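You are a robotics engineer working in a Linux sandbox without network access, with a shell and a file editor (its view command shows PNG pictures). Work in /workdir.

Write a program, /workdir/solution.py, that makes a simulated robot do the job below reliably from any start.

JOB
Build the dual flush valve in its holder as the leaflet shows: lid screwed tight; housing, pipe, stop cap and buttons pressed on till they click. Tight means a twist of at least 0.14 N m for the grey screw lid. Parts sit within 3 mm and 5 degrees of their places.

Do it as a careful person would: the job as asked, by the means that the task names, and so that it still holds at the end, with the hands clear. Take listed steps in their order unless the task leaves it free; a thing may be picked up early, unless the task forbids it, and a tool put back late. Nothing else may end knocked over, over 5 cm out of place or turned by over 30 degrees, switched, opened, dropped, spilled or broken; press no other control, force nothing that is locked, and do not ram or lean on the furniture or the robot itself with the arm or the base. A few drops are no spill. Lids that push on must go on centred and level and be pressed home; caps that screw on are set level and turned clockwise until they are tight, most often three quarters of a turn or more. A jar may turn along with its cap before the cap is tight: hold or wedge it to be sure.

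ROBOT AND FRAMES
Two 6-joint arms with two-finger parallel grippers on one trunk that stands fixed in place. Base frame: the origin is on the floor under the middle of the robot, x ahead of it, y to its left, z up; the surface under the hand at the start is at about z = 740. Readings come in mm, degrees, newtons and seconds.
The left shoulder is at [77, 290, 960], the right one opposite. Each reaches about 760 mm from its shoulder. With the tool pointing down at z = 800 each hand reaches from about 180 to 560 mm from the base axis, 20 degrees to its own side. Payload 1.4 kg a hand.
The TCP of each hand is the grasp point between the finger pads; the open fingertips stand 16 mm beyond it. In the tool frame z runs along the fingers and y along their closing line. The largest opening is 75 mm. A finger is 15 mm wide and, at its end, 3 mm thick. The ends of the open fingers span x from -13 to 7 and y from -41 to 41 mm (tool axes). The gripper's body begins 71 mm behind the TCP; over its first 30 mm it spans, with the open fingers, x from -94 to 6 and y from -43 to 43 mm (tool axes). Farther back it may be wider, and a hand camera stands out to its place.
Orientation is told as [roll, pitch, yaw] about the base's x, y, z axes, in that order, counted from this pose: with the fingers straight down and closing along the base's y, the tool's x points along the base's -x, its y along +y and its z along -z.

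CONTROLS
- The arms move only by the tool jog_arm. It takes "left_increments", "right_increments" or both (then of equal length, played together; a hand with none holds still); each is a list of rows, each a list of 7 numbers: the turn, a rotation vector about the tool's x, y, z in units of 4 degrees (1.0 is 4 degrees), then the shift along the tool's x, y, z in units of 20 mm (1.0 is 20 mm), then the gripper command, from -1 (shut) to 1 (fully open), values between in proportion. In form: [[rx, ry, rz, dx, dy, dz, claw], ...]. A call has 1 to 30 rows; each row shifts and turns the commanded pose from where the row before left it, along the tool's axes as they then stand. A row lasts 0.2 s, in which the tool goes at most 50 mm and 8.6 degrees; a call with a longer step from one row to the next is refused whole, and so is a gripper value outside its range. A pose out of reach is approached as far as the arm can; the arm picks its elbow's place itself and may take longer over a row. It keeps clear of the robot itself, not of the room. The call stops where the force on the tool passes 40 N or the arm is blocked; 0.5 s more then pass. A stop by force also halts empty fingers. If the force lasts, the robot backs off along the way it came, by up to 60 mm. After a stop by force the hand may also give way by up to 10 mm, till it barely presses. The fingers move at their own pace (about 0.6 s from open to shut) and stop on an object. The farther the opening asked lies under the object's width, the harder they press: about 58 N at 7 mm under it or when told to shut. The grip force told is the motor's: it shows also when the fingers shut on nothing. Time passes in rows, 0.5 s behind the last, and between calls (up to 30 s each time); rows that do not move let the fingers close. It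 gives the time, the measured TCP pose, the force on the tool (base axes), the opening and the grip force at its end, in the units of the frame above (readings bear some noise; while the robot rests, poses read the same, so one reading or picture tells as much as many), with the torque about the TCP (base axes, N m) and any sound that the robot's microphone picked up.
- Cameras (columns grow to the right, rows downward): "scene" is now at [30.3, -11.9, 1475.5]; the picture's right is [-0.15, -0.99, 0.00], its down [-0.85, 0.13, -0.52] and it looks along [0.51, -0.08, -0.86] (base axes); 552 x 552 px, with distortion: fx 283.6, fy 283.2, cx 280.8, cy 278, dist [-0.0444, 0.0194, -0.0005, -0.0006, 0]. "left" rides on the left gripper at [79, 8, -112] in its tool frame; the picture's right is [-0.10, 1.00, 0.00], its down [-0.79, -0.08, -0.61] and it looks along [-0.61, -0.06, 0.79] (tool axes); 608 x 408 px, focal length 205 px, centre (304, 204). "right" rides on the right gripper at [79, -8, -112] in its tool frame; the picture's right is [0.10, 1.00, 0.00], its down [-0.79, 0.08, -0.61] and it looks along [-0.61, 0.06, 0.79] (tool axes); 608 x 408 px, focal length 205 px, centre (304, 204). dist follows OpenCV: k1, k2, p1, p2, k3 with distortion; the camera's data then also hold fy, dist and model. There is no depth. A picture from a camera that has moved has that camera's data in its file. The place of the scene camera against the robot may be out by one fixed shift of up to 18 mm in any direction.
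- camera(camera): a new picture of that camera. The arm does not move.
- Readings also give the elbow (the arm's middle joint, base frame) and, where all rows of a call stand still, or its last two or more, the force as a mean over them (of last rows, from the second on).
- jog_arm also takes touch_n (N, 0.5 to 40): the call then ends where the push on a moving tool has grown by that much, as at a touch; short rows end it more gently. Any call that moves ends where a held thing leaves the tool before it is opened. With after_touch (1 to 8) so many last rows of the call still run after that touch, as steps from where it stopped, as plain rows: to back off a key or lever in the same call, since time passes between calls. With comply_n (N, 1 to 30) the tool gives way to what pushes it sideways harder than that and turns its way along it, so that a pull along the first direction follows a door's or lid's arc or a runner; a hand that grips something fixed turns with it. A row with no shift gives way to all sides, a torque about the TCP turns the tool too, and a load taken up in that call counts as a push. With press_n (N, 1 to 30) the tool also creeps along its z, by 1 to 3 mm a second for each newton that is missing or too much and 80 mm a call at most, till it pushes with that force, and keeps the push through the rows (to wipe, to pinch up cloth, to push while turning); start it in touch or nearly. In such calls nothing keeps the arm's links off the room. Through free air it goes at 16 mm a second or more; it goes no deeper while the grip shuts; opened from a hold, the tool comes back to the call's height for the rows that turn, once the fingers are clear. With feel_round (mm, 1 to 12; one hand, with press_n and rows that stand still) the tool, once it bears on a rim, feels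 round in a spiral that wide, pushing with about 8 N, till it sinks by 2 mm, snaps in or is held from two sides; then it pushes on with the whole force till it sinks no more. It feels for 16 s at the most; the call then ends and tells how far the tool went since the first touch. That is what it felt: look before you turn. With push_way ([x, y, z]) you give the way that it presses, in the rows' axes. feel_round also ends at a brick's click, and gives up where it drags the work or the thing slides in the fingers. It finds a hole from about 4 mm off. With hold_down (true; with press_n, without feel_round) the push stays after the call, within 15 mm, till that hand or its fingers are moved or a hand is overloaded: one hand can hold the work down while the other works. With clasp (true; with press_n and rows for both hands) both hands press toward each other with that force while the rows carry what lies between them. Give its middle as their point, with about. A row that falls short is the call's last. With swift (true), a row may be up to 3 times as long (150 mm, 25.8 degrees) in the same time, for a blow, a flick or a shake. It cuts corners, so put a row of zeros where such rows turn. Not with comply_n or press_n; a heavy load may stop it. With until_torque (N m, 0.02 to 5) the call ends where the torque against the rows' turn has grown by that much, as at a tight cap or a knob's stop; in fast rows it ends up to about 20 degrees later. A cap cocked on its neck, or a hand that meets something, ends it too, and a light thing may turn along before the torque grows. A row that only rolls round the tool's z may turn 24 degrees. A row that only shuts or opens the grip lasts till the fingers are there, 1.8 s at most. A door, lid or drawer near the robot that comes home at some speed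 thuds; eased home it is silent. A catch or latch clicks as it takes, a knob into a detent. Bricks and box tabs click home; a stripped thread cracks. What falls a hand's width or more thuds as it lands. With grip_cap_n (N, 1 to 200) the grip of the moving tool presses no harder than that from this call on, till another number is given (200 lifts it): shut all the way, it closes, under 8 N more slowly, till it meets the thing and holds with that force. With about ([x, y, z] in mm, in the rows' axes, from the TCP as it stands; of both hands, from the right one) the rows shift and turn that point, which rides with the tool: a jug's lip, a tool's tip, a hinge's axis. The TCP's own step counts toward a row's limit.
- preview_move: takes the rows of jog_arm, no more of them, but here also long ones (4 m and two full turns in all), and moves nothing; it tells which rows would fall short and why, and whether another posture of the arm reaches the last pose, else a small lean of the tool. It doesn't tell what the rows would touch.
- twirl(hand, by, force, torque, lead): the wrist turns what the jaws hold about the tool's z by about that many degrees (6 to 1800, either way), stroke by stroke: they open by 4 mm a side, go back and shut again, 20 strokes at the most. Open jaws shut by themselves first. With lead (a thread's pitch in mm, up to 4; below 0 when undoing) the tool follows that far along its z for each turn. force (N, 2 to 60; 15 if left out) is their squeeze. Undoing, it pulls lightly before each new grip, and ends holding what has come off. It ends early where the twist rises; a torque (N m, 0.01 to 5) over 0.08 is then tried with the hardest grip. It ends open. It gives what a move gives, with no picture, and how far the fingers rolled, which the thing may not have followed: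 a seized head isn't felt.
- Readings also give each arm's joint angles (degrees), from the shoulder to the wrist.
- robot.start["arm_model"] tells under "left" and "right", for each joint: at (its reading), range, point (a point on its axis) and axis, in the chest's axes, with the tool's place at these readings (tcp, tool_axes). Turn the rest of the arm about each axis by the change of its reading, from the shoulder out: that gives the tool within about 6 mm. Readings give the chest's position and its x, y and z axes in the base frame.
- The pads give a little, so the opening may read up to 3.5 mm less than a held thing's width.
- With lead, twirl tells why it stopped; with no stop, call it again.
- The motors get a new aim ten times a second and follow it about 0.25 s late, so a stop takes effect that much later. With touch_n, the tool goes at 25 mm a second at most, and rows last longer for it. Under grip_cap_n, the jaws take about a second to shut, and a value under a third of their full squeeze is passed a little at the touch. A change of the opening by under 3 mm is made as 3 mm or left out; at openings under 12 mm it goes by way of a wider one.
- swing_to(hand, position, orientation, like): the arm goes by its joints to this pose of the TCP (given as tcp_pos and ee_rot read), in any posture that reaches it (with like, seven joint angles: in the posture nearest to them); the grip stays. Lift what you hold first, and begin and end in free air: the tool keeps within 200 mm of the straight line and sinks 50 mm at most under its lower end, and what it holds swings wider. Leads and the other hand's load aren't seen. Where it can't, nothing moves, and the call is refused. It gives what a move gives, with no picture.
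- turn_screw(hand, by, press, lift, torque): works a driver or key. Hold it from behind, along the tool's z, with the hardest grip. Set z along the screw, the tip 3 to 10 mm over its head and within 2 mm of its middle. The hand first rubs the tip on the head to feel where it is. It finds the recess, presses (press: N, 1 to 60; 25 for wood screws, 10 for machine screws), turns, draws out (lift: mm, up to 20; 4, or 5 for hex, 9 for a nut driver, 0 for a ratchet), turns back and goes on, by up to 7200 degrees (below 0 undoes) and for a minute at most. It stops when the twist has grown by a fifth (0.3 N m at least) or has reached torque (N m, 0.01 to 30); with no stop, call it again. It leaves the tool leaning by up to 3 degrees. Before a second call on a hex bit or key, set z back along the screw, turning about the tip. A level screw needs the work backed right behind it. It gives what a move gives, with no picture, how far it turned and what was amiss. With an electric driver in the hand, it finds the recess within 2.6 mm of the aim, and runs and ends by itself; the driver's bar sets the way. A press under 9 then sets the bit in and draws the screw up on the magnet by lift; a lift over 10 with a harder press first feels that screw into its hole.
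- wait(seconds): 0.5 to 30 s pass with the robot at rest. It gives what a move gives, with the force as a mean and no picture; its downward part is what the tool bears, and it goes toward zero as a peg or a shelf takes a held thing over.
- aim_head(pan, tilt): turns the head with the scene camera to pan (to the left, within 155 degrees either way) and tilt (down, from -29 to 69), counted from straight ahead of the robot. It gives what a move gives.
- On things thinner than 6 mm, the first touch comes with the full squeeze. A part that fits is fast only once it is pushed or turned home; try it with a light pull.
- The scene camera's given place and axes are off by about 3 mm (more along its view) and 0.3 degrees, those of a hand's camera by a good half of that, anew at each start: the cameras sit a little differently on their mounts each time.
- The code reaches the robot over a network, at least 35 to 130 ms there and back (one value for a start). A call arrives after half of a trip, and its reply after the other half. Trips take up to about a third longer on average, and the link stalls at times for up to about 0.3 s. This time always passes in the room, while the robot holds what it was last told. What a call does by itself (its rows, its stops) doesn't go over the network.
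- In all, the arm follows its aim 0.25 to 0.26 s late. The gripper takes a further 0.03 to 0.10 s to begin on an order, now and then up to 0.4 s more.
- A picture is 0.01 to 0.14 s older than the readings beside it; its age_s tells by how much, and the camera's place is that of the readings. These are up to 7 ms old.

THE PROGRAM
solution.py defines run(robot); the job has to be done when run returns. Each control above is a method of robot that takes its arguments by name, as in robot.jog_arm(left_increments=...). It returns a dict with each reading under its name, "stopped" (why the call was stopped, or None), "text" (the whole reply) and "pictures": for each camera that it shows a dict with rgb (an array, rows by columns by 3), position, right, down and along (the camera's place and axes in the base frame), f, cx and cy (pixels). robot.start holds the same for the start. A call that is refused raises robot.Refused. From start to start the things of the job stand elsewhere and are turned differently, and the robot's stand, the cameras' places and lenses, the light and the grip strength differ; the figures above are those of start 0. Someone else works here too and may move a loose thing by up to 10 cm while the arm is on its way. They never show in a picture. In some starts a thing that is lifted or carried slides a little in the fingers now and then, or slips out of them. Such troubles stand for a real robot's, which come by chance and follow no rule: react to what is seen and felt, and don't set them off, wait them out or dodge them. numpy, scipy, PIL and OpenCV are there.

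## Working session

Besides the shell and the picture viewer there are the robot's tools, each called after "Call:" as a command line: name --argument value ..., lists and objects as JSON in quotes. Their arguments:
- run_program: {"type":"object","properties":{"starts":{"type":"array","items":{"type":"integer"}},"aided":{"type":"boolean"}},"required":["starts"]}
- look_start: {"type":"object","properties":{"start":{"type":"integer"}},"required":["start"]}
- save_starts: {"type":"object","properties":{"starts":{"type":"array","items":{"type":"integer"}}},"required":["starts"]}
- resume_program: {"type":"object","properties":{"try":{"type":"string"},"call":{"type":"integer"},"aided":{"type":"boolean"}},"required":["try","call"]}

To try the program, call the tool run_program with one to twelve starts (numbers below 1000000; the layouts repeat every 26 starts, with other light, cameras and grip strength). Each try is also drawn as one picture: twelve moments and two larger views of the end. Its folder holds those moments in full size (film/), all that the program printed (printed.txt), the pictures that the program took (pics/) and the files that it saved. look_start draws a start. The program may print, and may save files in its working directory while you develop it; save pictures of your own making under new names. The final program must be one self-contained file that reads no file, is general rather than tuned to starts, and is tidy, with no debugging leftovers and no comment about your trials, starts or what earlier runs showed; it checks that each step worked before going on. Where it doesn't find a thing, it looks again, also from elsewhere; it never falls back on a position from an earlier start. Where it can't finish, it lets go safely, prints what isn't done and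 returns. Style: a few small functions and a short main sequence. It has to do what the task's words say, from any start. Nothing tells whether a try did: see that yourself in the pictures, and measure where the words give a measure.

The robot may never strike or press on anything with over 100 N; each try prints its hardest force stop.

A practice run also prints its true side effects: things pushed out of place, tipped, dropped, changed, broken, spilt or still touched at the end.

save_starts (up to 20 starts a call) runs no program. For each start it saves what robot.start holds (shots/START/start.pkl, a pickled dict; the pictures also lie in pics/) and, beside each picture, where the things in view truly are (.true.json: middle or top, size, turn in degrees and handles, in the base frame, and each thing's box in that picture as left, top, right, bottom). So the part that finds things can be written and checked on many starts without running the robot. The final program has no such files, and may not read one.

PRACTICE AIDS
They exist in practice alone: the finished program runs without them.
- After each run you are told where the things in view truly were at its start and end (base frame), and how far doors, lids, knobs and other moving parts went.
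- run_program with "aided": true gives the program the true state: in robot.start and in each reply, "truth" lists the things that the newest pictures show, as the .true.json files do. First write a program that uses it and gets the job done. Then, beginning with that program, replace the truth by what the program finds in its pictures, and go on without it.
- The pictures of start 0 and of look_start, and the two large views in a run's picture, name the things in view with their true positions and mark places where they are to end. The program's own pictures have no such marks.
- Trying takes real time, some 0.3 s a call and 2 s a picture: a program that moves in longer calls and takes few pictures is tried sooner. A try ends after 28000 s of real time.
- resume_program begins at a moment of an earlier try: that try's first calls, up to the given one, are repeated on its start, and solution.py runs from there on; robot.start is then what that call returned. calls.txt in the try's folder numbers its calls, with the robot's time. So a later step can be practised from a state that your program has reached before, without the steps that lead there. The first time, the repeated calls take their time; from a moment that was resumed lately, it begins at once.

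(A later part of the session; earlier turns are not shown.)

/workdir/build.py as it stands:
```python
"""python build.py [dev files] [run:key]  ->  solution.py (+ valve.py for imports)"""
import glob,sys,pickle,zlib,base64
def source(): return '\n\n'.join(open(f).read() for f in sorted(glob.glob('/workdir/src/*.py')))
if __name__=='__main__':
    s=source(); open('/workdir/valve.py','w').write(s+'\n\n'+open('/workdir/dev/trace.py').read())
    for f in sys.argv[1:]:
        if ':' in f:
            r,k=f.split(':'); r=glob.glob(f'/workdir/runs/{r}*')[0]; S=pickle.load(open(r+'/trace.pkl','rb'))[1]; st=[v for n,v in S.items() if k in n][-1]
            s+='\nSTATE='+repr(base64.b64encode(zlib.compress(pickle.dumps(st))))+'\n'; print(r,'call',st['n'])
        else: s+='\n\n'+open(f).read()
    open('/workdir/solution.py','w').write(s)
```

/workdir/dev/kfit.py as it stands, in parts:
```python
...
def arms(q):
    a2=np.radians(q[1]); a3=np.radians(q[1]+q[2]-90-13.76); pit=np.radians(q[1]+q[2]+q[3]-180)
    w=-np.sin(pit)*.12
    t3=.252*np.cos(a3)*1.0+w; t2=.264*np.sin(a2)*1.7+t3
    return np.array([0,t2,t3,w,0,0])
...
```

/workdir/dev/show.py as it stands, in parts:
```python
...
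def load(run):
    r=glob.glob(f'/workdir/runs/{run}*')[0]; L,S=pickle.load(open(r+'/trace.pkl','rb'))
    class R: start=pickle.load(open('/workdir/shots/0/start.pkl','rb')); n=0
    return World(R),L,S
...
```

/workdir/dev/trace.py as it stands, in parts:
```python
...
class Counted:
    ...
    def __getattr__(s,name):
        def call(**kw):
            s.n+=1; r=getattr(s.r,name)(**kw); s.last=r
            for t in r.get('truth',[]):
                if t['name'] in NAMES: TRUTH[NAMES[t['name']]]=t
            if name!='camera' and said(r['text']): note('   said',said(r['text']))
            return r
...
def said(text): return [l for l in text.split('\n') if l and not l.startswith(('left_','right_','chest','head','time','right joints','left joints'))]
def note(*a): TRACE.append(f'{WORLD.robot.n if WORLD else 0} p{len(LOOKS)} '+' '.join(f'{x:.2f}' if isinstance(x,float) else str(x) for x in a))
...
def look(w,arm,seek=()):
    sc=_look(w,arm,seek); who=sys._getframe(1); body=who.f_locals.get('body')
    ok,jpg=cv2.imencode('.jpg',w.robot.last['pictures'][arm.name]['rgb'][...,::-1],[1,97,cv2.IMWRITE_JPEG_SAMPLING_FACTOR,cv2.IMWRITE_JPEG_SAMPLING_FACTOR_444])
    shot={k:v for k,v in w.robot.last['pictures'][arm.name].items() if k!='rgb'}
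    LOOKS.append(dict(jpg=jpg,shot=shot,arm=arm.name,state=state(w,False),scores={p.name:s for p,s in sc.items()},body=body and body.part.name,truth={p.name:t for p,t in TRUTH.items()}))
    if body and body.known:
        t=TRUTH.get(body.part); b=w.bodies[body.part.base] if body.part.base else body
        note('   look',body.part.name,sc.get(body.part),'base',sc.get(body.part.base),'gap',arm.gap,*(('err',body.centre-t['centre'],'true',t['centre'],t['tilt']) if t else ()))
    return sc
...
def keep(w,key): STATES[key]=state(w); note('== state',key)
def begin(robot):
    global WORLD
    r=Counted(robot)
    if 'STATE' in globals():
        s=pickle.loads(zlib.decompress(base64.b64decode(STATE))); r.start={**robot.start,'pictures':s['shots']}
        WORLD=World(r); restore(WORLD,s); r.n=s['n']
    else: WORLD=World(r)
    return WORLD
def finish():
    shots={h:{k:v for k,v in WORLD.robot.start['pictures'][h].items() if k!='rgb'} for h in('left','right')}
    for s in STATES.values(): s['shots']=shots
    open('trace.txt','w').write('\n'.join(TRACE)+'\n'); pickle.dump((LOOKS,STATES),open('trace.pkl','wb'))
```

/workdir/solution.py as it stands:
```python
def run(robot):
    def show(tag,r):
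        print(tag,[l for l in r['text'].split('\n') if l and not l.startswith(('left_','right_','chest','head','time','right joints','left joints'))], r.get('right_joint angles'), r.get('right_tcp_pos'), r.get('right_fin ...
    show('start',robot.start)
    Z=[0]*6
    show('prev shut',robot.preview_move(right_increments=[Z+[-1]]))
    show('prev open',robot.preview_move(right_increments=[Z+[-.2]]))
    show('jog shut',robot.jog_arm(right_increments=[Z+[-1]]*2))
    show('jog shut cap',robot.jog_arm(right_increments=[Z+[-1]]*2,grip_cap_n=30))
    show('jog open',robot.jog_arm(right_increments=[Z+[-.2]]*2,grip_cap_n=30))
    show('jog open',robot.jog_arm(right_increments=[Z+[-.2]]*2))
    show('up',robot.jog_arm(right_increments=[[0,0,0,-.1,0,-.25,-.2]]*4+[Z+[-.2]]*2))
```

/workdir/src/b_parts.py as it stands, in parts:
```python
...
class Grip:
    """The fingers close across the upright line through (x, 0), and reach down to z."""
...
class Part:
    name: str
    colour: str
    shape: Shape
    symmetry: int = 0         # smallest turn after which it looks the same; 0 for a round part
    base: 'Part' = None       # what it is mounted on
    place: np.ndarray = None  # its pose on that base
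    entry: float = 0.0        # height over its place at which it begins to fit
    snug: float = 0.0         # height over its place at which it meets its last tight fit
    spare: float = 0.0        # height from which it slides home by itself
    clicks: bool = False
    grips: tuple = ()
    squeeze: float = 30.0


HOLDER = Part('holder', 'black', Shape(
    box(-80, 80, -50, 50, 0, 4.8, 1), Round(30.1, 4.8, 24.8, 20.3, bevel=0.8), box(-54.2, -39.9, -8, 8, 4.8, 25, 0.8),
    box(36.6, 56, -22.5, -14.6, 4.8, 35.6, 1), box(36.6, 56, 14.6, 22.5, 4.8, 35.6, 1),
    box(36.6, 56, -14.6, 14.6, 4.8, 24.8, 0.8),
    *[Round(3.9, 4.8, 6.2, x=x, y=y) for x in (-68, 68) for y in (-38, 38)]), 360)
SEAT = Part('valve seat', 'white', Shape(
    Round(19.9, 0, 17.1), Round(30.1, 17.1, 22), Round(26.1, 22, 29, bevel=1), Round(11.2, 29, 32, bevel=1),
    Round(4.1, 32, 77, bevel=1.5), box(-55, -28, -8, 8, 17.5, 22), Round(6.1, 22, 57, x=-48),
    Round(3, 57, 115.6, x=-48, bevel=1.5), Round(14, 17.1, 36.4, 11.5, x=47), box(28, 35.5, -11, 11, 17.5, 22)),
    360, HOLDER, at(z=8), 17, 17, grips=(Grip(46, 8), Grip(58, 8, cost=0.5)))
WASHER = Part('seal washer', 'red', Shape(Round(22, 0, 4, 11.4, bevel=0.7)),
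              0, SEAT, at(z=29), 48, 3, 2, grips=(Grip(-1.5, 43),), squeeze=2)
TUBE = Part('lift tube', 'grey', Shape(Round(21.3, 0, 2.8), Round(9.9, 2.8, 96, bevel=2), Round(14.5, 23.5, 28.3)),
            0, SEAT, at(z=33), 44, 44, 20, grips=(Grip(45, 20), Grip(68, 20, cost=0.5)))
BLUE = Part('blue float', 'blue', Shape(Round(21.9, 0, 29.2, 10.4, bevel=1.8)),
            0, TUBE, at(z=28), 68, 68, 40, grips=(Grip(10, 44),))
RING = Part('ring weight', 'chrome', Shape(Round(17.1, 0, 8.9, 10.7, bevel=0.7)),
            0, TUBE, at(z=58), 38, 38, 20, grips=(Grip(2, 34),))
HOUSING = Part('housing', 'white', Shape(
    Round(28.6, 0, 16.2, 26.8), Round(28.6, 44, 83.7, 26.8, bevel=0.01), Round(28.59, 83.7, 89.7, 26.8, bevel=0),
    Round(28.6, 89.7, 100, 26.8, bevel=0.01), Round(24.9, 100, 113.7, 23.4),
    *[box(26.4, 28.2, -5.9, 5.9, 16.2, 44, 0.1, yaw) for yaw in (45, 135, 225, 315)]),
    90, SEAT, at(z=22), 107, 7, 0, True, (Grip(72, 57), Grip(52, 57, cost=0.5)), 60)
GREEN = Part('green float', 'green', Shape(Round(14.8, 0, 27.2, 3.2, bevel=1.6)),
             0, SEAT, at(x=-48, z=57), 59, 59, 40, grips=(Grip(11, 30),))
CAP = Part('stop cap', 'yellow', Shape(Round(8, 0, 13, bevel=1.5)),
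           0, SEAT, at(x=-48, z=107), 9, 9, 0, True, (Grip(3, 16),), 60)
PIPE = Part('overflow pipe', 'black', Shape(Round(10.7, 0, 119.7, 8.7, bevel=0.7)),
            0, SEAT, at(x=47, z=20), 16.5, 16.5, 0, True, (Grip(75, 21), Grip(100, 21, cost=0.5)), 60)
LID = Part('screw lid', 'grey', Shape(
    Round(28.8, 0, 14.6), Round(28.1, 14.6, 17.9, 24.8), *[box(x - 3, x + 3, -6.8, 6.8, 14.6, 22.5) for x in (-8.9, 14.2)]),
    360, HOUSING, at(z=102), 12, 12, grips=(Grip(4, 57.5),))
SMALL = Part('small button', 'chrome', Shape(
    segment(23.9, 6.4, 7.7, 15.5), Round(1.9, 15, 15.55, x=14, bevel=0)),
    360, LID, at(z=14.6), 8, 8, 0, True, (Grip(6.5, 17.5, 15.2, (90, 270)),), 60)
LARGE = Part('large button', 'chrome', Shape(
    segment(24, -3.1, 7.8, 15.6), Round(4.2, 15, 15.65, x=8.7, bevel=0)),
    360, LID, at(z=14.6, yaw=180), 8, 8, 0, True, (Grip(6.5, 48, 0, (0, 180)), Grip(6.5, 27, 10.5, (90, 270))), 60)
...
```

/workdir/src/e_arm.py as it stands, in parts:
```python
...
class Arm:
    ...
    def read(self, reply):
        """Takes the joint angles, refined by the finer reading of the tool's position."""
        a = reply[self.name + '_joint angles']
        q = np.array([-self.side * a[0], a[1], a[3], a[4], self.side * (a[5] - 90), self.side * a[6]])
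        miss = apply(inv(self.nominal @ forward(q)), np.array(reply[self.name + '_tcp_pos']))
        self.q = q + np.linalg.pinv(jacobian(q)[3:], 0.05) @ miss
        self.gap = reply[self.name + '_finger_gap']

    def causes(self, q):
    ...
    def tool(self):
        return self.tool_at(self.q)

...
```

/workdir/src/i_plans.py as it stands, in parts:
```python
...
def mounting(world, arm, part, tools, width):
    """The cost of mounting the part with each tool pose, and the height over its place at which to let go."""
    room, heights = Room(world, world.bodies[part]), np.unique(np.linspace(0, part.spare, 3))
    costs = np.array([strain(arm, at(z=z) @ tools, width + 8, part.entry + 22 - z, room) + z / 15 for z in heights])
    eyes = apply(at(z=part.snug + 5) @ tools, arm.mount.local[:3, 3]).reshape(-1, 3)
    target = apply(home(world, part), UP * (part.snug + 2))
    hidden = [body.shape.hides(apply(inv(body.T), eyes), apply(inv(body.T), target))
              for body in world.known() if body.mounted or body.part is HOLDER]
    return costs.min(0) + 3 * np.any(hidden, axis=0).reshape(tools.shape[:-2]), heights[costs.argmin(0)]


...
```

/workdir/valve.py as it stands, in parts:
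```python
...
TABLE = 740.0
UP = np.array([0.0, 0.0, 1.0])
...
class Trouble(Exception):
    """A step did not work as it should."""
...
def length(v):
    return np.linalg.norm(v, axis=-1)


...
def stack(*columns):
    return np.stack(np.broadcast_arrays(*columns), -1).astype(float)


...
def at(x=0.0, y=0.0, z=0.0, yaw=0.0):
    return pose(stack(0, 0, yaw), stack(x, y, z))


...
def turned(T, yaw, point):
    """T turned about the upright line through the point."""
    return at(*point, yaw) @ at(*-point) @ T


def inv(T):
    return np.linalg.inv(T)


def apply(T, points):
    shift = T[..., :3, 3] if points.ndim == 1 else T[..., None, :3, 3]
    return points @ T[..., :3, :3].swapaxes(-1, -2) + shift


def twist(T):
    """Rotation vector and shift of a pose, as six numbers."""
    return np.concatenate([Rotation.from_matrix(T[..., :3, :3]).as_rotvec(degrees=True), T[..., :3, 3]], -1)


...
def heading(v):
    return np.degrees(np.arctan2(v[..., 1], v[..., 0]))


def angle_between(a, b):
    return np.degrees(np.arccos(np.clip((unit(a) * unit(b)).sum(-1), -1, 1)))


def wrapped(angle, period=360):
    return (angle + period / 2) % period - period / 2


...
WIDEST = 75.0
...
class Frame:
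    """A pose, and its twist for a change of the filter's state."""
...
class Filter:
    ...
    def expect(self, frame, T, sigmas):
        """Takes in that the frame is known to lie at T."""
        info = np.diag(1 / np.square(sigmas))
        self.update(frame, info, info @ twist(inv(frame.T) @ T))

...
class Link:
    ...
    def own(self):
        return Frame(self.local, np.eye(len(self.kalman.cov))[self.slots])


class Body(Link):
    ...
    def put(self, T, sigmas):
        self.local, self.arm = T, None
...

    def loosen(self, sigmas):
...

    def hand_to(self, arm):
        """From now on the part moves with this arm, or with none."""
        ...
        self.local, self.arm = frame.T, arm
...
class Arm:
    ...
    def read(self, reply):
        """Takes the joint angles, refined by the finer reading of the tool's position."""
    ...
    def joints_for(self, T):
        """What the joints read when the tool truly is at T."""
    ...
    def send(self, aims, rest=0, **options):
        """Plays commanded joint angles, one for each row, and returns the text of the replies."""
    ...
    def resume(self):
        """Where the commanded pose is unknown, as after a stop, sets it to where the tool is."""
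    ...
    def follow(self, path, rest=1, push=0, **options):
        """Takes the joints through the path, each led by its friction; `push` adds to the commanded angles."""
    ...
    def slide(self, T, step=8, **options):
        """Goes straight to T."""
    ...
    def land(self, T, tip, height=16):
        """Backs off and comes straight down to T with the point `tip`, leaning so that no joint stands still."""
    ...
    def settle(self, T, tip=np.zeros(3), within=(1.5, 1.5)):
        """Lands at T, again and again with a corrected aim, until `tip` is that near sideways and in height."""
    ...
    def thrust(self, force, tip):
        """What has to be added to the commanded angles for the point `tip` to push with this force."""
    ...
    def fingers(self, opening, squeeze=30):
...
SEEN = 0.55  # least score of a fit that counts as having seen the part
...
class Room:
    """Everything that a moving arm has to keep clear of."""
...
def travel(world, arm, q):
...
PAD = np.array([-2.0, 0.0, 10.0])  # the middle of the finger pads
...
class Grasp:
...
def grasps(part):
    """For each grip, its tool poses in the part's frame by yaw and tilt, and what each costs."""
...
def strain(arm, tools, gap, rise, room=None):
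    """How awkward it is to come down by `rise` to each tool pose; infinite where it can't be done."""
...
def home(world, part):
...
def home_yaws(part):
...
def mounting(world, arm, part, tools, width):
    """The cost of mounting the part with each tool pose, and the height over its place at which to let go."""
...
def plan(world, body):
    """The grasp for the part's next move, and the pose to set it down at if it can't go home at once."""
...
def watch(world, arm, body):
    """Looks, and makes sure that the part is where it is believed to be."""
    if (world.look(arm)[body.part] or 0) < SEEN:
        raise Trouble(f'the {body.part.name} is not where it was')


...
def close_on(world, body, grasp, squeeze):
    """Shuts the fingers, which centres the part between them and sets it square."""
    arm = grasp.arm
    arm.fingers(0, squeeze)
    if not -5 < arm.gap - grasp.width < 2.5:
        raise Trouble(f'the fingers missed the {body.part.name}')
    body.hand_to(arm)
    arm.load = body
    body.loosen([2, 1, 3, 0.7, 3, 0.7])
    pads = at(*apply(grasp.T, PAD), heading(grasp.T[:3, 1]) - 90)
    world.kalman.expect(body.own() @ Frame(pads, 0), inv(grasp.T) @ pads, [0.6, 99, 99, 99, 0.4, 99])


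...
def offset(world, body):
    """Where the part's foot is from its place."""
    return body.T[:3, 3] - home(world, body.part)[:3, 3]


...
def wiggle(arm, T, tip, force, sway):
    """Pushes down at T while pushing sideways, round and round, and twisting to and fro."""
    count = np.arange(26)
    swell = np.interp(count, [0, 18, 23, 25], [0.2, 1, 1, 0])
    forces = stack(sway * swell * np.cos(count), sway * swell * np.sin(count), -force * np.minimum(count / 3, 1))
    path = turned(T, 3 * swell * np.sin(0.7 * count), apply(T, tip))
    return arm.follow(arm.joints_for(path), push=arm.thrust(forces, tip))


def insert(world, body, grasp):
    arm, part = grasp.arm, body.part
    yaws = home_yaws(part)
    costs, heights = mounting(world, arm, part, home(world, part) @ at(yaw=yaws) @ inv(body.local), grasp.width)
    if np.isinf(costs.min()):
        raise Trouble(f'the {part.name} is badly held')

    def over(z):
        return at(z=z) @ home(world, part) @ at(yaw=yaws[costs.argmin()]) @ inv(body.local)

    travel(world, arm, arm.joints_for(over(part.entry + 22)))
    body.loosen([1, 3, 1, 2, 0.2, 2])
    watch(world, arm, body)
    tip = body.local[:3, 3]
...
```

```bash
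cd /workdir && python - <<'E'
import re
p='src/b_parts.py'; s=open(p).read()
s=s.replace("360, HOLDER, at(z=8), 17, 17","360, HOLDER, at(z=8.5), 17, 17")
s=s.replace("48, 3, 2, grips=(Grip(-1.5, 43),)","48, 3, 1, grips=(Grip(-0.5, 43),)")
s=s.replace("at(x=-48, z=107), 9, 9","at(x=-48, z=106.5), 9, 9")
s=s.replace("at(x=47, z=20), 16.5, 16.5","at(x=47, z=22.5), 14, 14")
s=s.replace("360, HOUSING, at(z=102), 12, 12","360, HOUSING, at(z=108.5), 5, 5")
open(p,'w').write(s)
E
cat > src/j_handling.py <<'E'
# ---------------------------------------------------------------- handling the parts

def watch(world, arm, body):
    """Looks, and makes sure that the part is where it is believed to be."""
    if (world.look(arm)[body.part] or 0) < SEEN:
        raise Trouble(f'the {body.part.name} is not where it was')


def pick(world, body, grasp):
    arm = grasp.arm
    arm.opening = min(grasp.width + 16, WIDEST)
    travel(world, arm, arm.joints_for(at(z=36) @ body.T @ grasp.T))
    body.loosen([0.1, 0.1, 2, 1.5, 1.5, 0.1])
    watch(world, arm, body)
    arm.settle(at(z=18) @ body.T @ grasp.T, PAD, (2.5, 3))
    watch(world, arm, body)
    arm.settle(body.T @ grasp.T, PAD)
    watch(world, arm, body)
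    close_on(world, body, grasp, body.part.squeeze)
    arm.slide(at(z=36) @ arm.tool, rest=2)
    body.loosen([1, 1.5, 1, 0.7, 0.2, 0.7])
    watch(world, arm, body)


def close_on(world, body, grasp, squeeze):
    """Shuts the fingers, which centres the part between them and sets it square."""
    arm = grasp.arm
    arm.fingers(0, squeeze)
    if not -5 < arm.gap - grasp.width < 2.5:
        raise Trouble(f'the fingers missed the {body.part.name}')
    body.hand_to(arm)
    arm.load = body
    body.loosen([2, 1, 3, 0.7, 3, 0.7])
    pads = at(*apply(grasp.T, PAD), heading(grasp.T[:3, 1]) - 90)
    world.kalman.expect(body.own() @ Frame(pads, 0), inv(grasp.T) @ pads, [0.6, 99, 99, 99, 0.4, 99])


def let_go(arm):
    """Opens the fingers. The robot may change the commanded pose as they open, so it is set anew."""
    arm.load.hand_to(None)
    arm.load = None
    arm.fingers(arm.gap + 10)
    arm.resume()


def set_down(world, body, grasp, rest):
    arm = grasp.arm
    travel(world, arm, arm.joints_for(at(z=36) @ rest @ grasp.T))
    body.loosen([1, 3, 1, 2, 0.2, 2])
    watch(world, arm, body)
    tip = body.local[:3, 3]
    arm.settle(at(z=6) @ rest @ inv(body.local), tip, (3, 2))
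    arm.land(at(z=-3) @ rest @ inv(body.local), tip)
    let_go(arm)
    body.put(at(*body.T[:2, 3], TABLE, heading(body.T[:3, 0])), [0.3, 0.3, 3, 2, 2, 0.4])
    arm.slide(at(z=36) @ arm.tool, rest=2)


def offset(world, body):
    """Where the part's foot is from its place."""
    return body.T[:3, 3] - home(world, body.part)[:3, 3]


def press(arm, T, tip, force):
    """Pushes straight down at T, with the force rising and falling again. Returns whether something snapped in."""
    q, push = arm.joints_for(T), arm.thrust(-force * UP, tip)
    rising = np.r_[np.linspace(0, 1, int(force / 2.5) + 2), 1, 1][:, None]
    text = arm.follow([q] * len(rising), push=rising * push)
    arm.send(q + arm.sag + rising[::-3] * push * 0.8)
    arm.send([q + arm.sag], rest=1)
    return 'snap' in text or 'click' in text


def wiggle(arm, T, tip, force, sway):
    """Pushes down at T while pushing sideways, round and round, and twisting to and fro."""
    count = np.arange(26)
    swell = np.interp(count, [0, 18, 23, 25], [0.2, 1, 1, 0])
    forces = stack(sway * swell * np.cos(count), sway * swell * np.sin(count), -force * np.minimum(count / 3, 1))
    path = turned(T, 3 * swell * np.sin(0.7 * count), apply(T, tip))
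    return arm.follow(arm.joints_for(path), push=arm.thrust(forces, tip))


def insert(world, body, grasp):
    arm, part = grasp.arm, body.part
    yaws = home_yaws(part)
    costs, heights = mounting(world, arm, part, home(world, part) @ at(yaw=yaws) @ inv(body.local), grasp.width)
    if np.isinf(costs.min()):
        raise Trouble(f'the {part.name} is badly held')

    def over(z):
        return at(z=z) @ home(world, part) @ at(yaw=yaws[costs.argmin()]) @ inv(body.local)

    travel(world, arm, arm.joints_for(over(part.entry + 22)))
    body.loosen([1, 3, 1, 2, 0.2, 2])
    watch(world, arm, body)
    tip = body.local[:3, 3]
    if part.entry > part.snug:
        arm.settle(over(part.entry + 6), tip, (2, 3))
        watch(world, arm, body)
        arm.slide(over(part.snug + 16), 5)
    arm.settle(over(part.snug + 6), tip, (2, 2))
    for attempt in range(3):
        watch(world, arm, body)
        arm.settle(over(part.snug + 4), tip, (0.7, 1.5))
        watch(world, arm, body)
        arm.land(over(part.snug - 7), tip, 22)
        world.look(arm)
        if offset(world, body)[2] < part.snug - 2.5:
            break
        wiggle(arm, over(part.snug - 2), tip, 2, 1.5)
        if offset(world, body)[2] < part.snug - 2.5:
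            break
    z = heights[costs.argmin()]
    arm.slide(over(z - 1), 4)
    if offset(world, body)[2] > z + 2:
        wiggle(arm, over(z), tip, 3, 2)
    if z == 0:
        press(arm, over(0), tip, 28 if part.clicks else 5)
    body.loosen([1, 2, 1, 1, 0.2, 1])
    world.look(arm)
    let_go(arm)
    body.put(home(world, part) @ at(yaw=yaws[costs.argmin()]), [0.7, 0.7, 2, 0.7, 0.7, 3])
    body.mounted = True
    world.look(arm)
    arm.slide(at(z=part.entry + 22 - z) @ arm.tool, rest=2)
    world.look(arm)


def mount(world, part):
    body = world.bodies[part]
    for _ in range(4):
        grasp, rest = plan(world, body)
        pick(world, body, grasp)
        if rest is None:
            return insert(world, body, grasp)
        set_down(world, body, grasp, rest)


def plan_stroke(world, body):
    """The grasp at which a long clockwise stroke about the lid begins, and the stroke's angle."""
    poses, costs = grasps(LID)
    room, axis = Room(world, body), at(*body.T[:3, 3])
    costs = np.array([strain(arm, axis @ poses[0], 70, 30, room) for arm in world.arms]) + costs
    worst = np.maximum.accumulate([np.roll(costs, count, axis=1) for count in range(8)])
    total = worst[1:] + (20 / np.arange(1, 8)).reshape(-1, 1, 1, 1)
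    if np.isinf(total.min()):
        raise Trouble('no arm can turn the lid')
    count, arm, yaw, tilt = np.unravel_index(total.argmin(), total.shape)
    return Grasp(world.arms[arm], poses[0, yaw, tilt], LID.grips[0].width), 15 * (count + 1)
E
python - <<'E'
p='/workdir/dev/trace.py'; s=open(p).read()
s=s.replace("            if name!='camera' and said(r['text']): note('   said',said(r['text']))","            if name!='camera' and said(r['text']) and said(r['text'])!=['taken']: note('   said',said(r['text']))")
s+='''def _off(arm):
    b=arm.load
    if b and WORLD and b.part.base and WORLD.bodies[b.part.base].known:
        o=offset(WORLD,b)
        if length(o[:2])<15: return o
def traced(owner,name,fmt=None):
    f=owner[name] if isinstance(owner,dict) else getattr(owner,name,None)
    if f is None: return
    def g(*a,**k):
        inner=sys._getframe(1).f_code.co_name=='settle'; n=WORLD.robot.n if WORLD else 0
        try: r=f(*a,**k)
        except Trouble as e:
            if not getattr(e,'told',0): note('  TROUBLE in',name,e); e.told=1
            raise
        if WORLD and not inner:
            if fmt: note(name,*fmt(r,*a))
            else:
                o=_off(next(x for x in a if isinstance(x,Arm)))
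                if o is not None: note(' ',name,o,*([f'x{WORLD.robot.n-n}'] if name=='settle' else [r] if name=='press' else []))
        return r
    if isinstance(owner,dict): owner[name]=g
    else: setattr(owner,name,g)
for _n in ('land','slide','settle'): traced(Arm,_n)
for _n in ('press','wiggle'): traced(globals(),_n)
traced(globals(),'plan',lambda r,w,b,*a:(b.part.name,r[0].arm.name,'tilt',round(angle_between(r[0].T[:3,2],-UP)),apply(r[0].T,PAD),r[1] is not None and r[1][:2,3]))
'''
s=s.replace("*(('err',body.centre-t['centre'],'true',t['centre'],t['tilt']) if t else ()))","*(('off',offset(w,body)) if body.part.base and b.known and length(offset(w,body)[:2])<15 else ()),*(('err',body.centre-t['centre'],'true',t['centre'],t['tilt'],t['yaw']) if t else ()))")
open(p,'w').write(s)
E
cat > dev/e11.py <<'E'
def run(robot):
    w=begin(robot); t=time.time()
    try:
        arm=w.arms[1]; arm.read(robot.start); arm.opening=0; arm.sag=np.array([0, -0.2, -0.15, 0, 0, 0]); arm.resume(); arm.fingers(arm.gap+10); arm.resume()
        arm.slide(at(z=40)@arm.tool,rest=2)
        mount(w,LID); keep(w,'lid on')
        body=w.bodies[LID]; grasp,angle=plan_stroke(w,body); arm=grasp.arm
        note('stroke',arm.name,angle,heading(grasp.T[:3,2]),angle_between(grasp.T[:3,2],-UP))
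        arm.opening=70
        start=lambda: at(*body.T[:3,3])@grasp.T
        travel(w,arm,arm.joints_for(at(z=30)@start())); w.look(arm)
        arm.settle(start(),PAD); w.look(arm); keep(w,'stroke0')
        for k,sq in enumerate([3]*8+[3,3,3,3,3,3,5,5,8,8,12]):
            T=start(); c=body.T[:3,3]
            arm.fingers(0,sq); r0=w.robot.last
            path=arm.joints_for(turned(T,-np.linspace(0,angle,int(angle/5)+1),c))
            tq=[]
            for part in np.array_split(path,3):
                arm.follow(part,rest=0,push=arm.thrust(-2*UP,PAD)); r=w.robot.last; tq.append(r[arm.name+'_torque'][2]); 
            note('stroke',k,'sq',sq,'gap',arm.gap,'grip',r[arm.name+'_gripper_force'],'tz',r0[arm.name+'_torque'][2],tq,'lag',arm.aim-arm.q,'truth',TRUTH[LID]['centre'],TRUTH[LID]['yaw'],TRUTH[LID]['tilt'],'housing',TRUTH[HOUSING]['yaw'])
            arm.fingers(70); arm.resume()
            arm.follow(path[::-2],rest=0); arm.settle(T,PAD,(2,1.5))
            body.put(turned(body.T,-angle/2,c),[1,1,angle/2,.5,.5,1]); w.look(arm); note('   yaw',heading(body.T[:3,0]),TRUTH[LID]['yaw'],TRUTH[LID]['foot_top_z'])
            keep(w,f'stroke{k+1}.')
    except Trouble as e: print(e); note('TROUBLE',e)
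    finally: finish(); print(round(time.time()-t),'s')
E
python build.py dev/trace.py dev/e11.py "017:screw lid" && sed -i "s/r.n=s\['n'\]/r.n=301/" solution.py && python -c "import ast;ast.parse(open('solution.py').read())"
```

```text
/workdir/runs/017_start0 call 305
```

Call:
resume_program --try "017_start0" --call 301 --aided true

```text
start 0: the program ran to its end; ended at 1061 s after 213 calls; force stops 0; side effects: none; picture: runs/019_start0/film.png
truly, at the start (base frame, mm): valve seat middle [490.0, 115.0, 798.0], turned -4.0 degrees; red seal washer middle [459.0, -197.0, 758.0], turned -84.0 degrees; grey lift tube middle [555.0, -251.0, 788.0], turned 42.0 degrees; blue float middle [376.0, -215.0, 755.0], turned 30.0 degrees; steel ring weight middle [309.0, -414.0, 744.0], turned -40.0 degrees; green float middle [310.0, -197.0, 754.0], turned 138.0 degrees; white valve housing middle [398.0, 234.0, 768.0], turned 95.0 degrees; black overflow pipe middle [470.0, -309.0, 808.0], turned -84.0 degrees; yellow stop cap middle [320.0, -279.0, 747.0], turned -55.0 degrees; grey screw lid middle [333.0, -87.0, 751.0], turned 86.0 degrees; large flush button middle [359.0, 47.0, 748.0], turned -158.0 degrees; small flush button middle [581.0, 237.0, 748.0], turned -117.0 degrees; peg board middle [465.0, -254.0, 757.0], turned -84.0 degrees
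truly, at the end (base frame, mm): valve seat middle [447.0, -53.0, 806.0], turned -91.0 degrees; red seal washer middle [447.0, -50.0, 780.0], turned -56.0 degrees; grey lift tube middle [448.0, -50.0, 830.0], turned 55.0 degrees; green float middle [449.0, -2.0, 820.0], turned 127.0 degrees; white valve housing middle [447.0, -50.0, 828.0], turned 88.0 degrees; black overflow pipe middle [446.0, -97.0, 831.0], turned -11.0 degrees; yellow stop cap middle [448.0, -2.0, 862.0], turned 122.0 degrees; grey screw lid middle [447.0, -50.0, 886.0], turned 120.0 degrees; large flush button middle [359.0, 47.0, 748.0], turned -158.0 degrees; small flush button middle [581.0, 237.0, 748.0], turned -117.0 degrees; peg board middle [465.0, -255.0, 757.0], turned -84.0 degrees; valve leaflet middle [762.0, -131.0, 873.0], turned -88.0 degrees
866 s
```

```bash
cd /workdir; grep -v '   look' runs/019*/trace.txt | cut -c1-250; grep '   look' runs/019*/trace.txt | head -14 | cut -c1-200
```

```text
305 p0 plan screw lid right tilt 18 [ 0.   0.  11.7] False
317 p5   settle [-0.9  0.5 10.1] x1
320 p6   settle [-0.1 -0.1 10.1] x2
322 p7   land [ 0.9 -1.2  4.8]
324 p8   wiggle [ 1.9 -0.8  1.3]
325 p8   slide [ 1.4 -0.5  1.6]
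328 p8   press [ 1.9 -1.2  2.3] False
334 p11 == state lid on
334 p11 stroke right 105 135.00 10.00
339 p13 == state stroke0
343 p13 stroke 0 sq 3 gap 57.60 grip 3.70 tz -0.03 [0.07, 0.1, 0.09] lag [-0.5 -0.6  0.2 -0.2 -0.5 -1.7] truth [448.0, -50.0, 891.0] 18.00 0 housing 88.00
348 p14    yaw 71.59 17.00 [879.0, 902.0]
348 p14 == state stroke1.
352 p14 stroke 1 sq 3 gap 57.30 grip 5.00 tz -0.06 [0.11, 0.1, 0.09] lag [-0.4 -0.7  0.9 -0.6 -0.7 -1.9] truth [448.0, -50.0, 890.0] -87.00 0 housing 88.00
357 p15    yaw 4.42 -88.00 [878.0, 901.0]
357 p15 == state stroke2.
361 p15 stroke 2 sq 3 gap 57.30 grip 6.80 tz -0.03 [0.07, 0.1, 0.1] lag [-0.4 -0.6  0.3 -0.  -0.9 -1.9] truth [448.0, -51.0, 889.0] 169.00 0 housing 88.00
366 p16    yaw -38.43 168.00 [878.0, 901.0]
366 p16 == state stroke3.
370 p16 stroke 3 sq 3 gap 57.60 grip 2.80 tz -0.05 [0.11, 0.1, 0.09] lag [-0.5 -0.8  0.6 -0.5 -0.8 -1.8] truth [448.0, -50.0, 888.0] 64.00 0 housing 88.00
375 p17    yaw -88.27 63.00 [877.0, 900.0]
375 p17 == state stroke4.
379 p17 stroke 4 sq 3 gap 57.30 grip 4.60 tz -0.05 [0.1, 0.09, 0.08] lag [-0.5 -0.6  0.5 -0.5 -0.7 -1.8] truth [448.0, -51.0, 888.0] -40.00 0 housing 88.00
386 p18    yaw -143.47 -41.00 [876.0, 899.0]
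386 p18 == state stroke5.
390 p18 stroke 5 sq 3 gap 57.30 grip 6.80 tz -0.01 [0.07, 0.11, 0.1] lag [-0.4  1.5  0.3 -1.3 -0.8 -2. ] truth [448.0, -50.0, 887.0] -145.00 0 housing 88.00
396 p19    yaw 152.97 -145.00 [875.0, 898.0]
396 p19 == state stroke6.
400 p19 stroke 6 sq 3 gap 57.90 grip 4.00 tz -0.05 [0.11, 0.1, 0.16] lag [-0.5 -1.   0.4 -0.2 -0.6 -2.3] truth [448.0, -50.0, 886.0] 135.00 0 housing 88.00
406 p20    yaw 130.26 135.00 [874.0, 897.0]
406 p20 == state stroke7.
410 p20 stroke 7 sq 3 gap 57.90 grip 5.70 tz -0.05 [0.16, 0.21, 0.3] lag [-0.5 -1.   0.6 -0.2 -0.8 -2.4] truth [448.0, -50.0, 886.0] 123.00 0 housing 88.00
415 p21    yaw 64.33 124.00 [874.0, 897.0]
415 p21 == state stroke8.
419 p21 stroke 8 sq 3 gap 57.90 grip 5.90 tz -0.06 [0.33, 0.23, 0.3] lag [-0.6  1.4 -0.6 -0.2 -0.7 -3. ] truth [448.0, -50.0, 886.0] 122.00 0 housing 88.00
424 p22    yaw 5.13 122.00 [874.0, 897.0]
424 p22 == state stroke9.
428 p22 stroke 9 sq 3 gap 57.90 grip 6.00 tz -0.04 [0.26, 0.24, 0.33] lag [-0.6 -1.   0.3  0.1 -0.8 -2.7] truth [448.0, -50.0, 886.0] 120.00 0 housing 88.00
433 p23    yaw -52.68 120.00 [874.0, 897.0]
433 p23 == state stroke10.
437 p23 stroke 10 sq 3 gap 57.90 grip 5.60 tz -0.06 [0.29, 0.18, 0.29] lag [-0.5 -1.  -0.4 -0.3 -0.8 -2.8] truth [448.0, -50.0, 886.0] 120.00 0 housing 88.00
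442 p24    yaw -95.54 120.00 [874.0, 897.0]
442 p24 == state stroke11.
446 p24 stroke 11 sq 3 gap 57.90 grip 6.20 tz -0.02 [0.32, 0.25, 0.34] lag [-0.6 -0.6 -0.7 -0.6 -0.9 -3. ] truth [448.0, -50.0, 886.0] 120.00 0 housing 88.00
451 p25    yaw -144.13 120.00 [874.0, 897.0]
451 p25 == state stroke12.
455 p25 stroke 12 sq 3 gap 57.90 grip 5.60 tz -0.04 [0.29, 0.24, 0.33] lag [-0.6 -1.   0.5 -0.1 -0.9 -3.2] truth [448.0, -50.0, 886.0] 120.00 0 housing 88.00
460 p26    yaw 169.41 121.00 [874.0, 897.0]
460 p26 == state stroke13.
464 p26 stroke 13 sq 3 gap 57.90 grip 6.00 tz -0.02 [0.28, 0.29, 0.38] lag [-0.6 -1.   0.5 -0.2 -0.8 -3.1] truth [448.0, -50.0, 886.0] 120.00 0 housing 88.00
469 p27    yaw 120.07 120.00 [874.0, 897.0]
469 p27 == state stroke14.
473 p27 stroke 14 sq 5 gap 57.90 grip 6.40 tz -0.03 [0.29, 0.28, 0.34] lag [-0.5 -1.1  0.7 -0.4 -0.8 -3. ] truth [448.0, -50.0, 886.0] 120.00 0 housing 88.00
478 p28    yaw 62.96 120.00 [874.0, 897.0]
478 p28 == state stroke15.
482 p28 stroke 15 sq 5 gap 57.90 grip 6.50 tz -0.04 [0.29, 0.26, 0.27] lag [-0.6 -0.8 -0.7 -0.4 -0.8 -3. ] truth [448.0, -50.0, 886.0] 120.00 0 housing 88.00
487 p29    yaw 4.14 121.00 [874.0, 897.0]
487 p29 == state stroke16.
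491 p29 stroke 16 sq 8 gap 57.60 grip 9.10 tz -0.01 [0.29, 0.33, 0.37] lag [-0.6 -0.9  0.5 -0.  -0.7 -3.5] truth [448.0, -50.0, 886.0] 120.00 0 housing 88.00
496 p30    yaw -56.54 120.00 [874.0, 897.0]
496 p30 == state stroke17.
500 p30 stroke 17 sq 8 gap 57.60 grip 6.80 tz -0.03 [0.33, 0.3, 0.29] lag [-0.6 -0.8 -0.6 -0.5 -0.8 -3.1] truth [448.0, -50.0, 886.0] 120.00 0 housing 88.00
505 p31    yaw -104.29 120.00 [874.0, 897.0]
505 p31 == state stroke18.
509 p31 stroke 18 sq 12 gap 57.60 grip 11.80 tz -0.02 [0.5, 0.48, 0.51] lag [-0.6 -1.   0.6  0.1 -0.9 -4. ] truth [448.0, -50.0, 886.0] 120.00 0 housing 88.00
514 p32    yaw -145.24 120.00 [874.0, 897.0]
514 p32 == state stroke19.
307 p1    look screw lid 0.81 base None gap 73.00 err [-7.1  2.2  0.5] true [333.0, -87.0, 751.0] 0 86.00
309 p2    look screw lid 0.77 base None gap 73.00 err [-7.1  2.3  0.5] true [333.0, -87.0, 751.0] 0 86.00
311 p3    look screw lid 0.79 base None gap 73.00 err [-7.1  2.3  0.5] true [333.0, -87.0, 751.0] 0 86.00
314 p4    look screw lid 0.83 base None gap 57.00 err [-6.9  2.8  0.4] true [332.0, -87.0, 787.0] 0 86.00
316 p5    look screw lid 0.75 base 0.68 gap 57.00 off [-0.8 -0.6 26.1] err [-6.9  1.7 -0. ] true [446.0, -51.0, 916.0] 1 121.00
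318 p6    look screw lid 0.77 base 0.72 gap 57.00 off [-0.8  0.7  9.9] err [-6.9  1.7 -1.1] true [446.0, -50.0, 901.0] 0 121.00
321 p7    look screw lid 0.78 base 0.73 gap 57.00 off [-0.2 -0.1  9.9] err [-6.2  1.9 -1.1] true [446.0, -51.0, 901.0] 1 121.00
323 p8    look screw lid 0.71 base 0.72 gap 57.00 off [ 1.2 -1.7  5.2] err [-6.8  1.2 -0.8] true [448.0, -52.0, 896.0] 1 121.00
329 p9    look screw lid 0.68 base 0.69 gap 57.00 off [ 1.  -0.5  1.7] err [-7.1  1.6 -0.3] true [448.0, -51.0, 892.0] 0 121.00
332 p10    look screw lid 0.76 base 0.75 gap 66.90 off [ 0.5 -0.1  1.3] err [-6.5  1.  -0.6] true [447.0, -50.0, 892.0] 0 121.00
334 p11    look screw lid 0.73 base 0.79 gap 66.90 off [0.5 0.  1.3] err [-6.5  1.1 -0.6] true [447.0, -50.0, 892.0] 0 121.00
336 p12    look screw lid 0.79 base 0.74 gap 69.80 off [ 0.3 -0.1  1.7] err [-6.6  0.9 -0.3] true [447.0, -50.0, 892.0] 0 121.00
339 p13    look screw lid 0.75 base 0.73 gap 69.80 off [ 0.2 -0.2  1.8] err [-6.7  1.8 -0.1] true [447.0, -51.0, 892.0] 0 121.00
348 p14    look screw lid 0.67 base 0.74 gap 69.40 off [0.5 0.  1.3] err [-7.4  1.   0.3] true [448.0, -50.0, 891.0] 0 17.00
```

```bash
cd /workdir
python - <<'E'
p='src/b_parts.py'; s=open(p).read()
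s=s.replace("    spare: float = 0.0        # height from which it slides home by itself\n","    release: tuple = (0,)     # heights over its place at which it may be let go\n")
s=s.replace("48, 3, 1, grips","48, 3, (1,), grips").replace("44, 44, 20, grips","44, 44, (0, 10, 20), grips").replace("68, 68, 40, grips","68, 68, (0, 20, 40), grips").replace("38, 38, 20, grips","38, 38, (0, 10, 20), grips").replace("59, 59, 40, grips","59, 59, (0, 20, 40), grips")
s=s.replace(", 0, True,",", (0,), True,")
s=s.replace("at(z=108.5), 5, 5, grips","at(z=103.5), 10, 10, (6,), grips")
open(p,'w').write(s)
p='src/i_plans.py'; s=open(p).read()
s=s.replace("np.unique(np.linspace(0, part.spare, 3))","np.array(part.release)")
open(p,'w').write(s)
p='src/e_arm.py'; s=open(p).read()
s=s.replace("        self.gap = reply[self.name + '_finger_gap']\n","        self.gap, self.torque = reply[self.name + '_finger_gap'], reply[self.name + '_torque'][2]\n")
open(p,'w').write(s)
p='src/j_handling.py'; s=open(p).read()
s=s.replace("    if z == 0:\n        press(arm, over(0), tip","    if z == part.release[0]:\n        press(arm, over(z), tip")
s+='''

def stroke(arm, T, axis, start, end, squeeze):
    """Takes the lid with the tool turned from T by `start`, turns it on to `end` and lets go. Returns the twist."""
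    def arc(a, b):
        return arm.joints_for(turned(T, np.linspace(a, b, int(abs(b - a) / 7.5) + 2)[1:], axis))

    arm.follow(arc(wrapped(heading(arm.tool[:3, 1]) - heading(T[:3, 1])), start))
    arm.fingers(0, squeeze)
    arm.follow(arc(start, end), push=arm.thrust(-2 * UP * (end < start), PAD))
    torque = arm.torque
    arm.fingers(70)
    arm.resume()
    return torque
'''
open(p,'w').write(s)
E
cat > dev/e12.py <<'E'
def run(robot):
    w=begin(robot); t=time.time()
    try:
        body=w.bodies[LID]; grasp,sweep=plan_stroke(w,body); arm=grasp.arm
        arm.opening=70
        start=lambda: at(*body.T[:3,3])@grasp.T
        def tell(tag): note(tag,'yaw',heading(body.T[:3,0]),'true',TRUTH[LID]['yaw'],TRUTH[LID]['foot_top_z'],'holder',heading(w.bodies[HOLDER].T[:3,0]),'seat',heading(w.bodies[SEAT].T[:3,0]))
        travel(w,arm,arm.joints_for(at(z=30)@start())); w.look(arm); tell('over')
        arm.settle(start(),PAD); w.look(arm); tell('at')
        for k in range(5):
            back=(heading(w.bodies[SEAT].T[:3,0])-heading(body.T[:3,0])+3)%360-3
            if back<2: break
            a=min(back,sweep); c=body.T[:3,3]
            tq=stroke(arm,start(),c,-a,0,8); body.put(turned(body.T,a,c),[.5,.5,4,.5,.5,.5]); w.look(arm); tell(f'back {a:.0f} tq {tq}')
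        T=start(); c=body.T[:3,3]; first=body.T; free=None
        for k in range(12):
            tq=stroke(arm,T,c,0,-sweep,9); free=free or tq; note('stroke',k,tq,TRUTH[LID]['yaw'],TRUTH[LID]['foot_top_z'])
            if tq-free>0.2: break
        body.put(at(z=-6)@first,[.7,.7,4,.7,.7,1.5]); w.look(arm); tell('tight')
        arm.slide(at(z=36)@arm.tool,rest=2); w.look(arm); tell('up')
        if abs(wrapped(heading(body.T[:3,0])-TRUTH[LID]['yaw']))>8: body.put(at(*body.T[:3,3],TRUTH[LID]['yaw']),[.7,.7,4,.7,.7,1.5]); w.look(arm); tell('aided')
        for part in (SMALL,LARGE):
            keep(w,part.name); mount(w,part)
        keep(w,'done')
    except Trouble as e: print(e); note('TROUBLE',e)
    finally: finish(); print(round(time.time()-t),'s')
E
python build.py dev/trace.py dev/e12.py "019:lid on"; grep -n '' runs/019*/calls.txt | sed -n '1,2p;333,336p'
```

```text
/workdir/runs/019_start0 call 334
1:1 0.1 s camera
2:2 1.3 s camera
333:333 687.4 s jog_arm
334:334 687.6 s camera
335:335 692.1 s jog_arm
336:336 692.3 s camera
```

Call:
resume_program --try "019_start0" --call 334 --aided true

```text
start 0: the program ran to its end; ended at 1004 s after 147 calls; force stops 0; side effects: none; picture: runs/020_start0/film.png
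truly, at the start (base frame, mm): valve seat middle [490.0, 115.0, 798.0], turned -4.0 degrees; red seal washer middle [459.0, -197.0, 758.0], turned -84.0 degrees; grey lift tube middle [555.0, -251.0, 788.0], turned 42.0 degrees; blue float middle [376.0, -215.0, 755.0], turned 30.0 degrees; steel ring weight middle [309.0, -414.0, 744.0], turned -40.0 degrees; green float middle [310.0, -197.0, 754.0], turned 138.0 degrees; white valve housing middle [398.0, 234.0, 768.0], turned 95.0 degrees; black overflow pipe middle [470.0, -309.0, 808.0], turned -84.0 degrees; yellow stop cap middle [320.0, -279.0, 747.0], turned -55.0 degrees; grey screw lid middle [333.0, -87.0, 751.0], turned 86.0 degrees; large flush button middle [359.0, 47.0, 748.0], turned -158.0 degrees; small flush button middle [581.0, 237.0, 748.0], turned -117.0 degrees; peg board middle [465.0, -254.0, 757.0], turned -84.0 degrees
truly, at the end (base frame, mm): valve seat middle [447.0, -53.0, 806.0], turned -90.0 degrees; red seal washer middle [446.0, -49.0, 780.0], turned -55.0 degrees; grey lift tube middle [447.0, -50.0, 830.0], turned 56.0 degrees; green float middle [447.0, -2.0, 820.0], turned 135.0 degrees; white valve housing middle [447.0, -50.0, 828.0], turned 89.0 degrees; black overflow pipe middle [447.0, -97.0, 831.0], turned -10.0 degrees; yellow stop cap middle [447.0, -2.0, 862.0], turned 123.0 degrees; grey screw lid middle [447.0, -50.0, 886.0], turned 122.0 degrees; large flush button middle [452.0, -59.0, 898.0], turned 121.0 degrees; small flush button middle [439.0, -37.0, 898.0], turned 121.0 degrees; peg board middle [465.0, -255.0, 757.0], turned -84.0 degrees; valve leaflet middle [762.0, -131.0, 873.0], turned -88.0 degrees
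521 s
```

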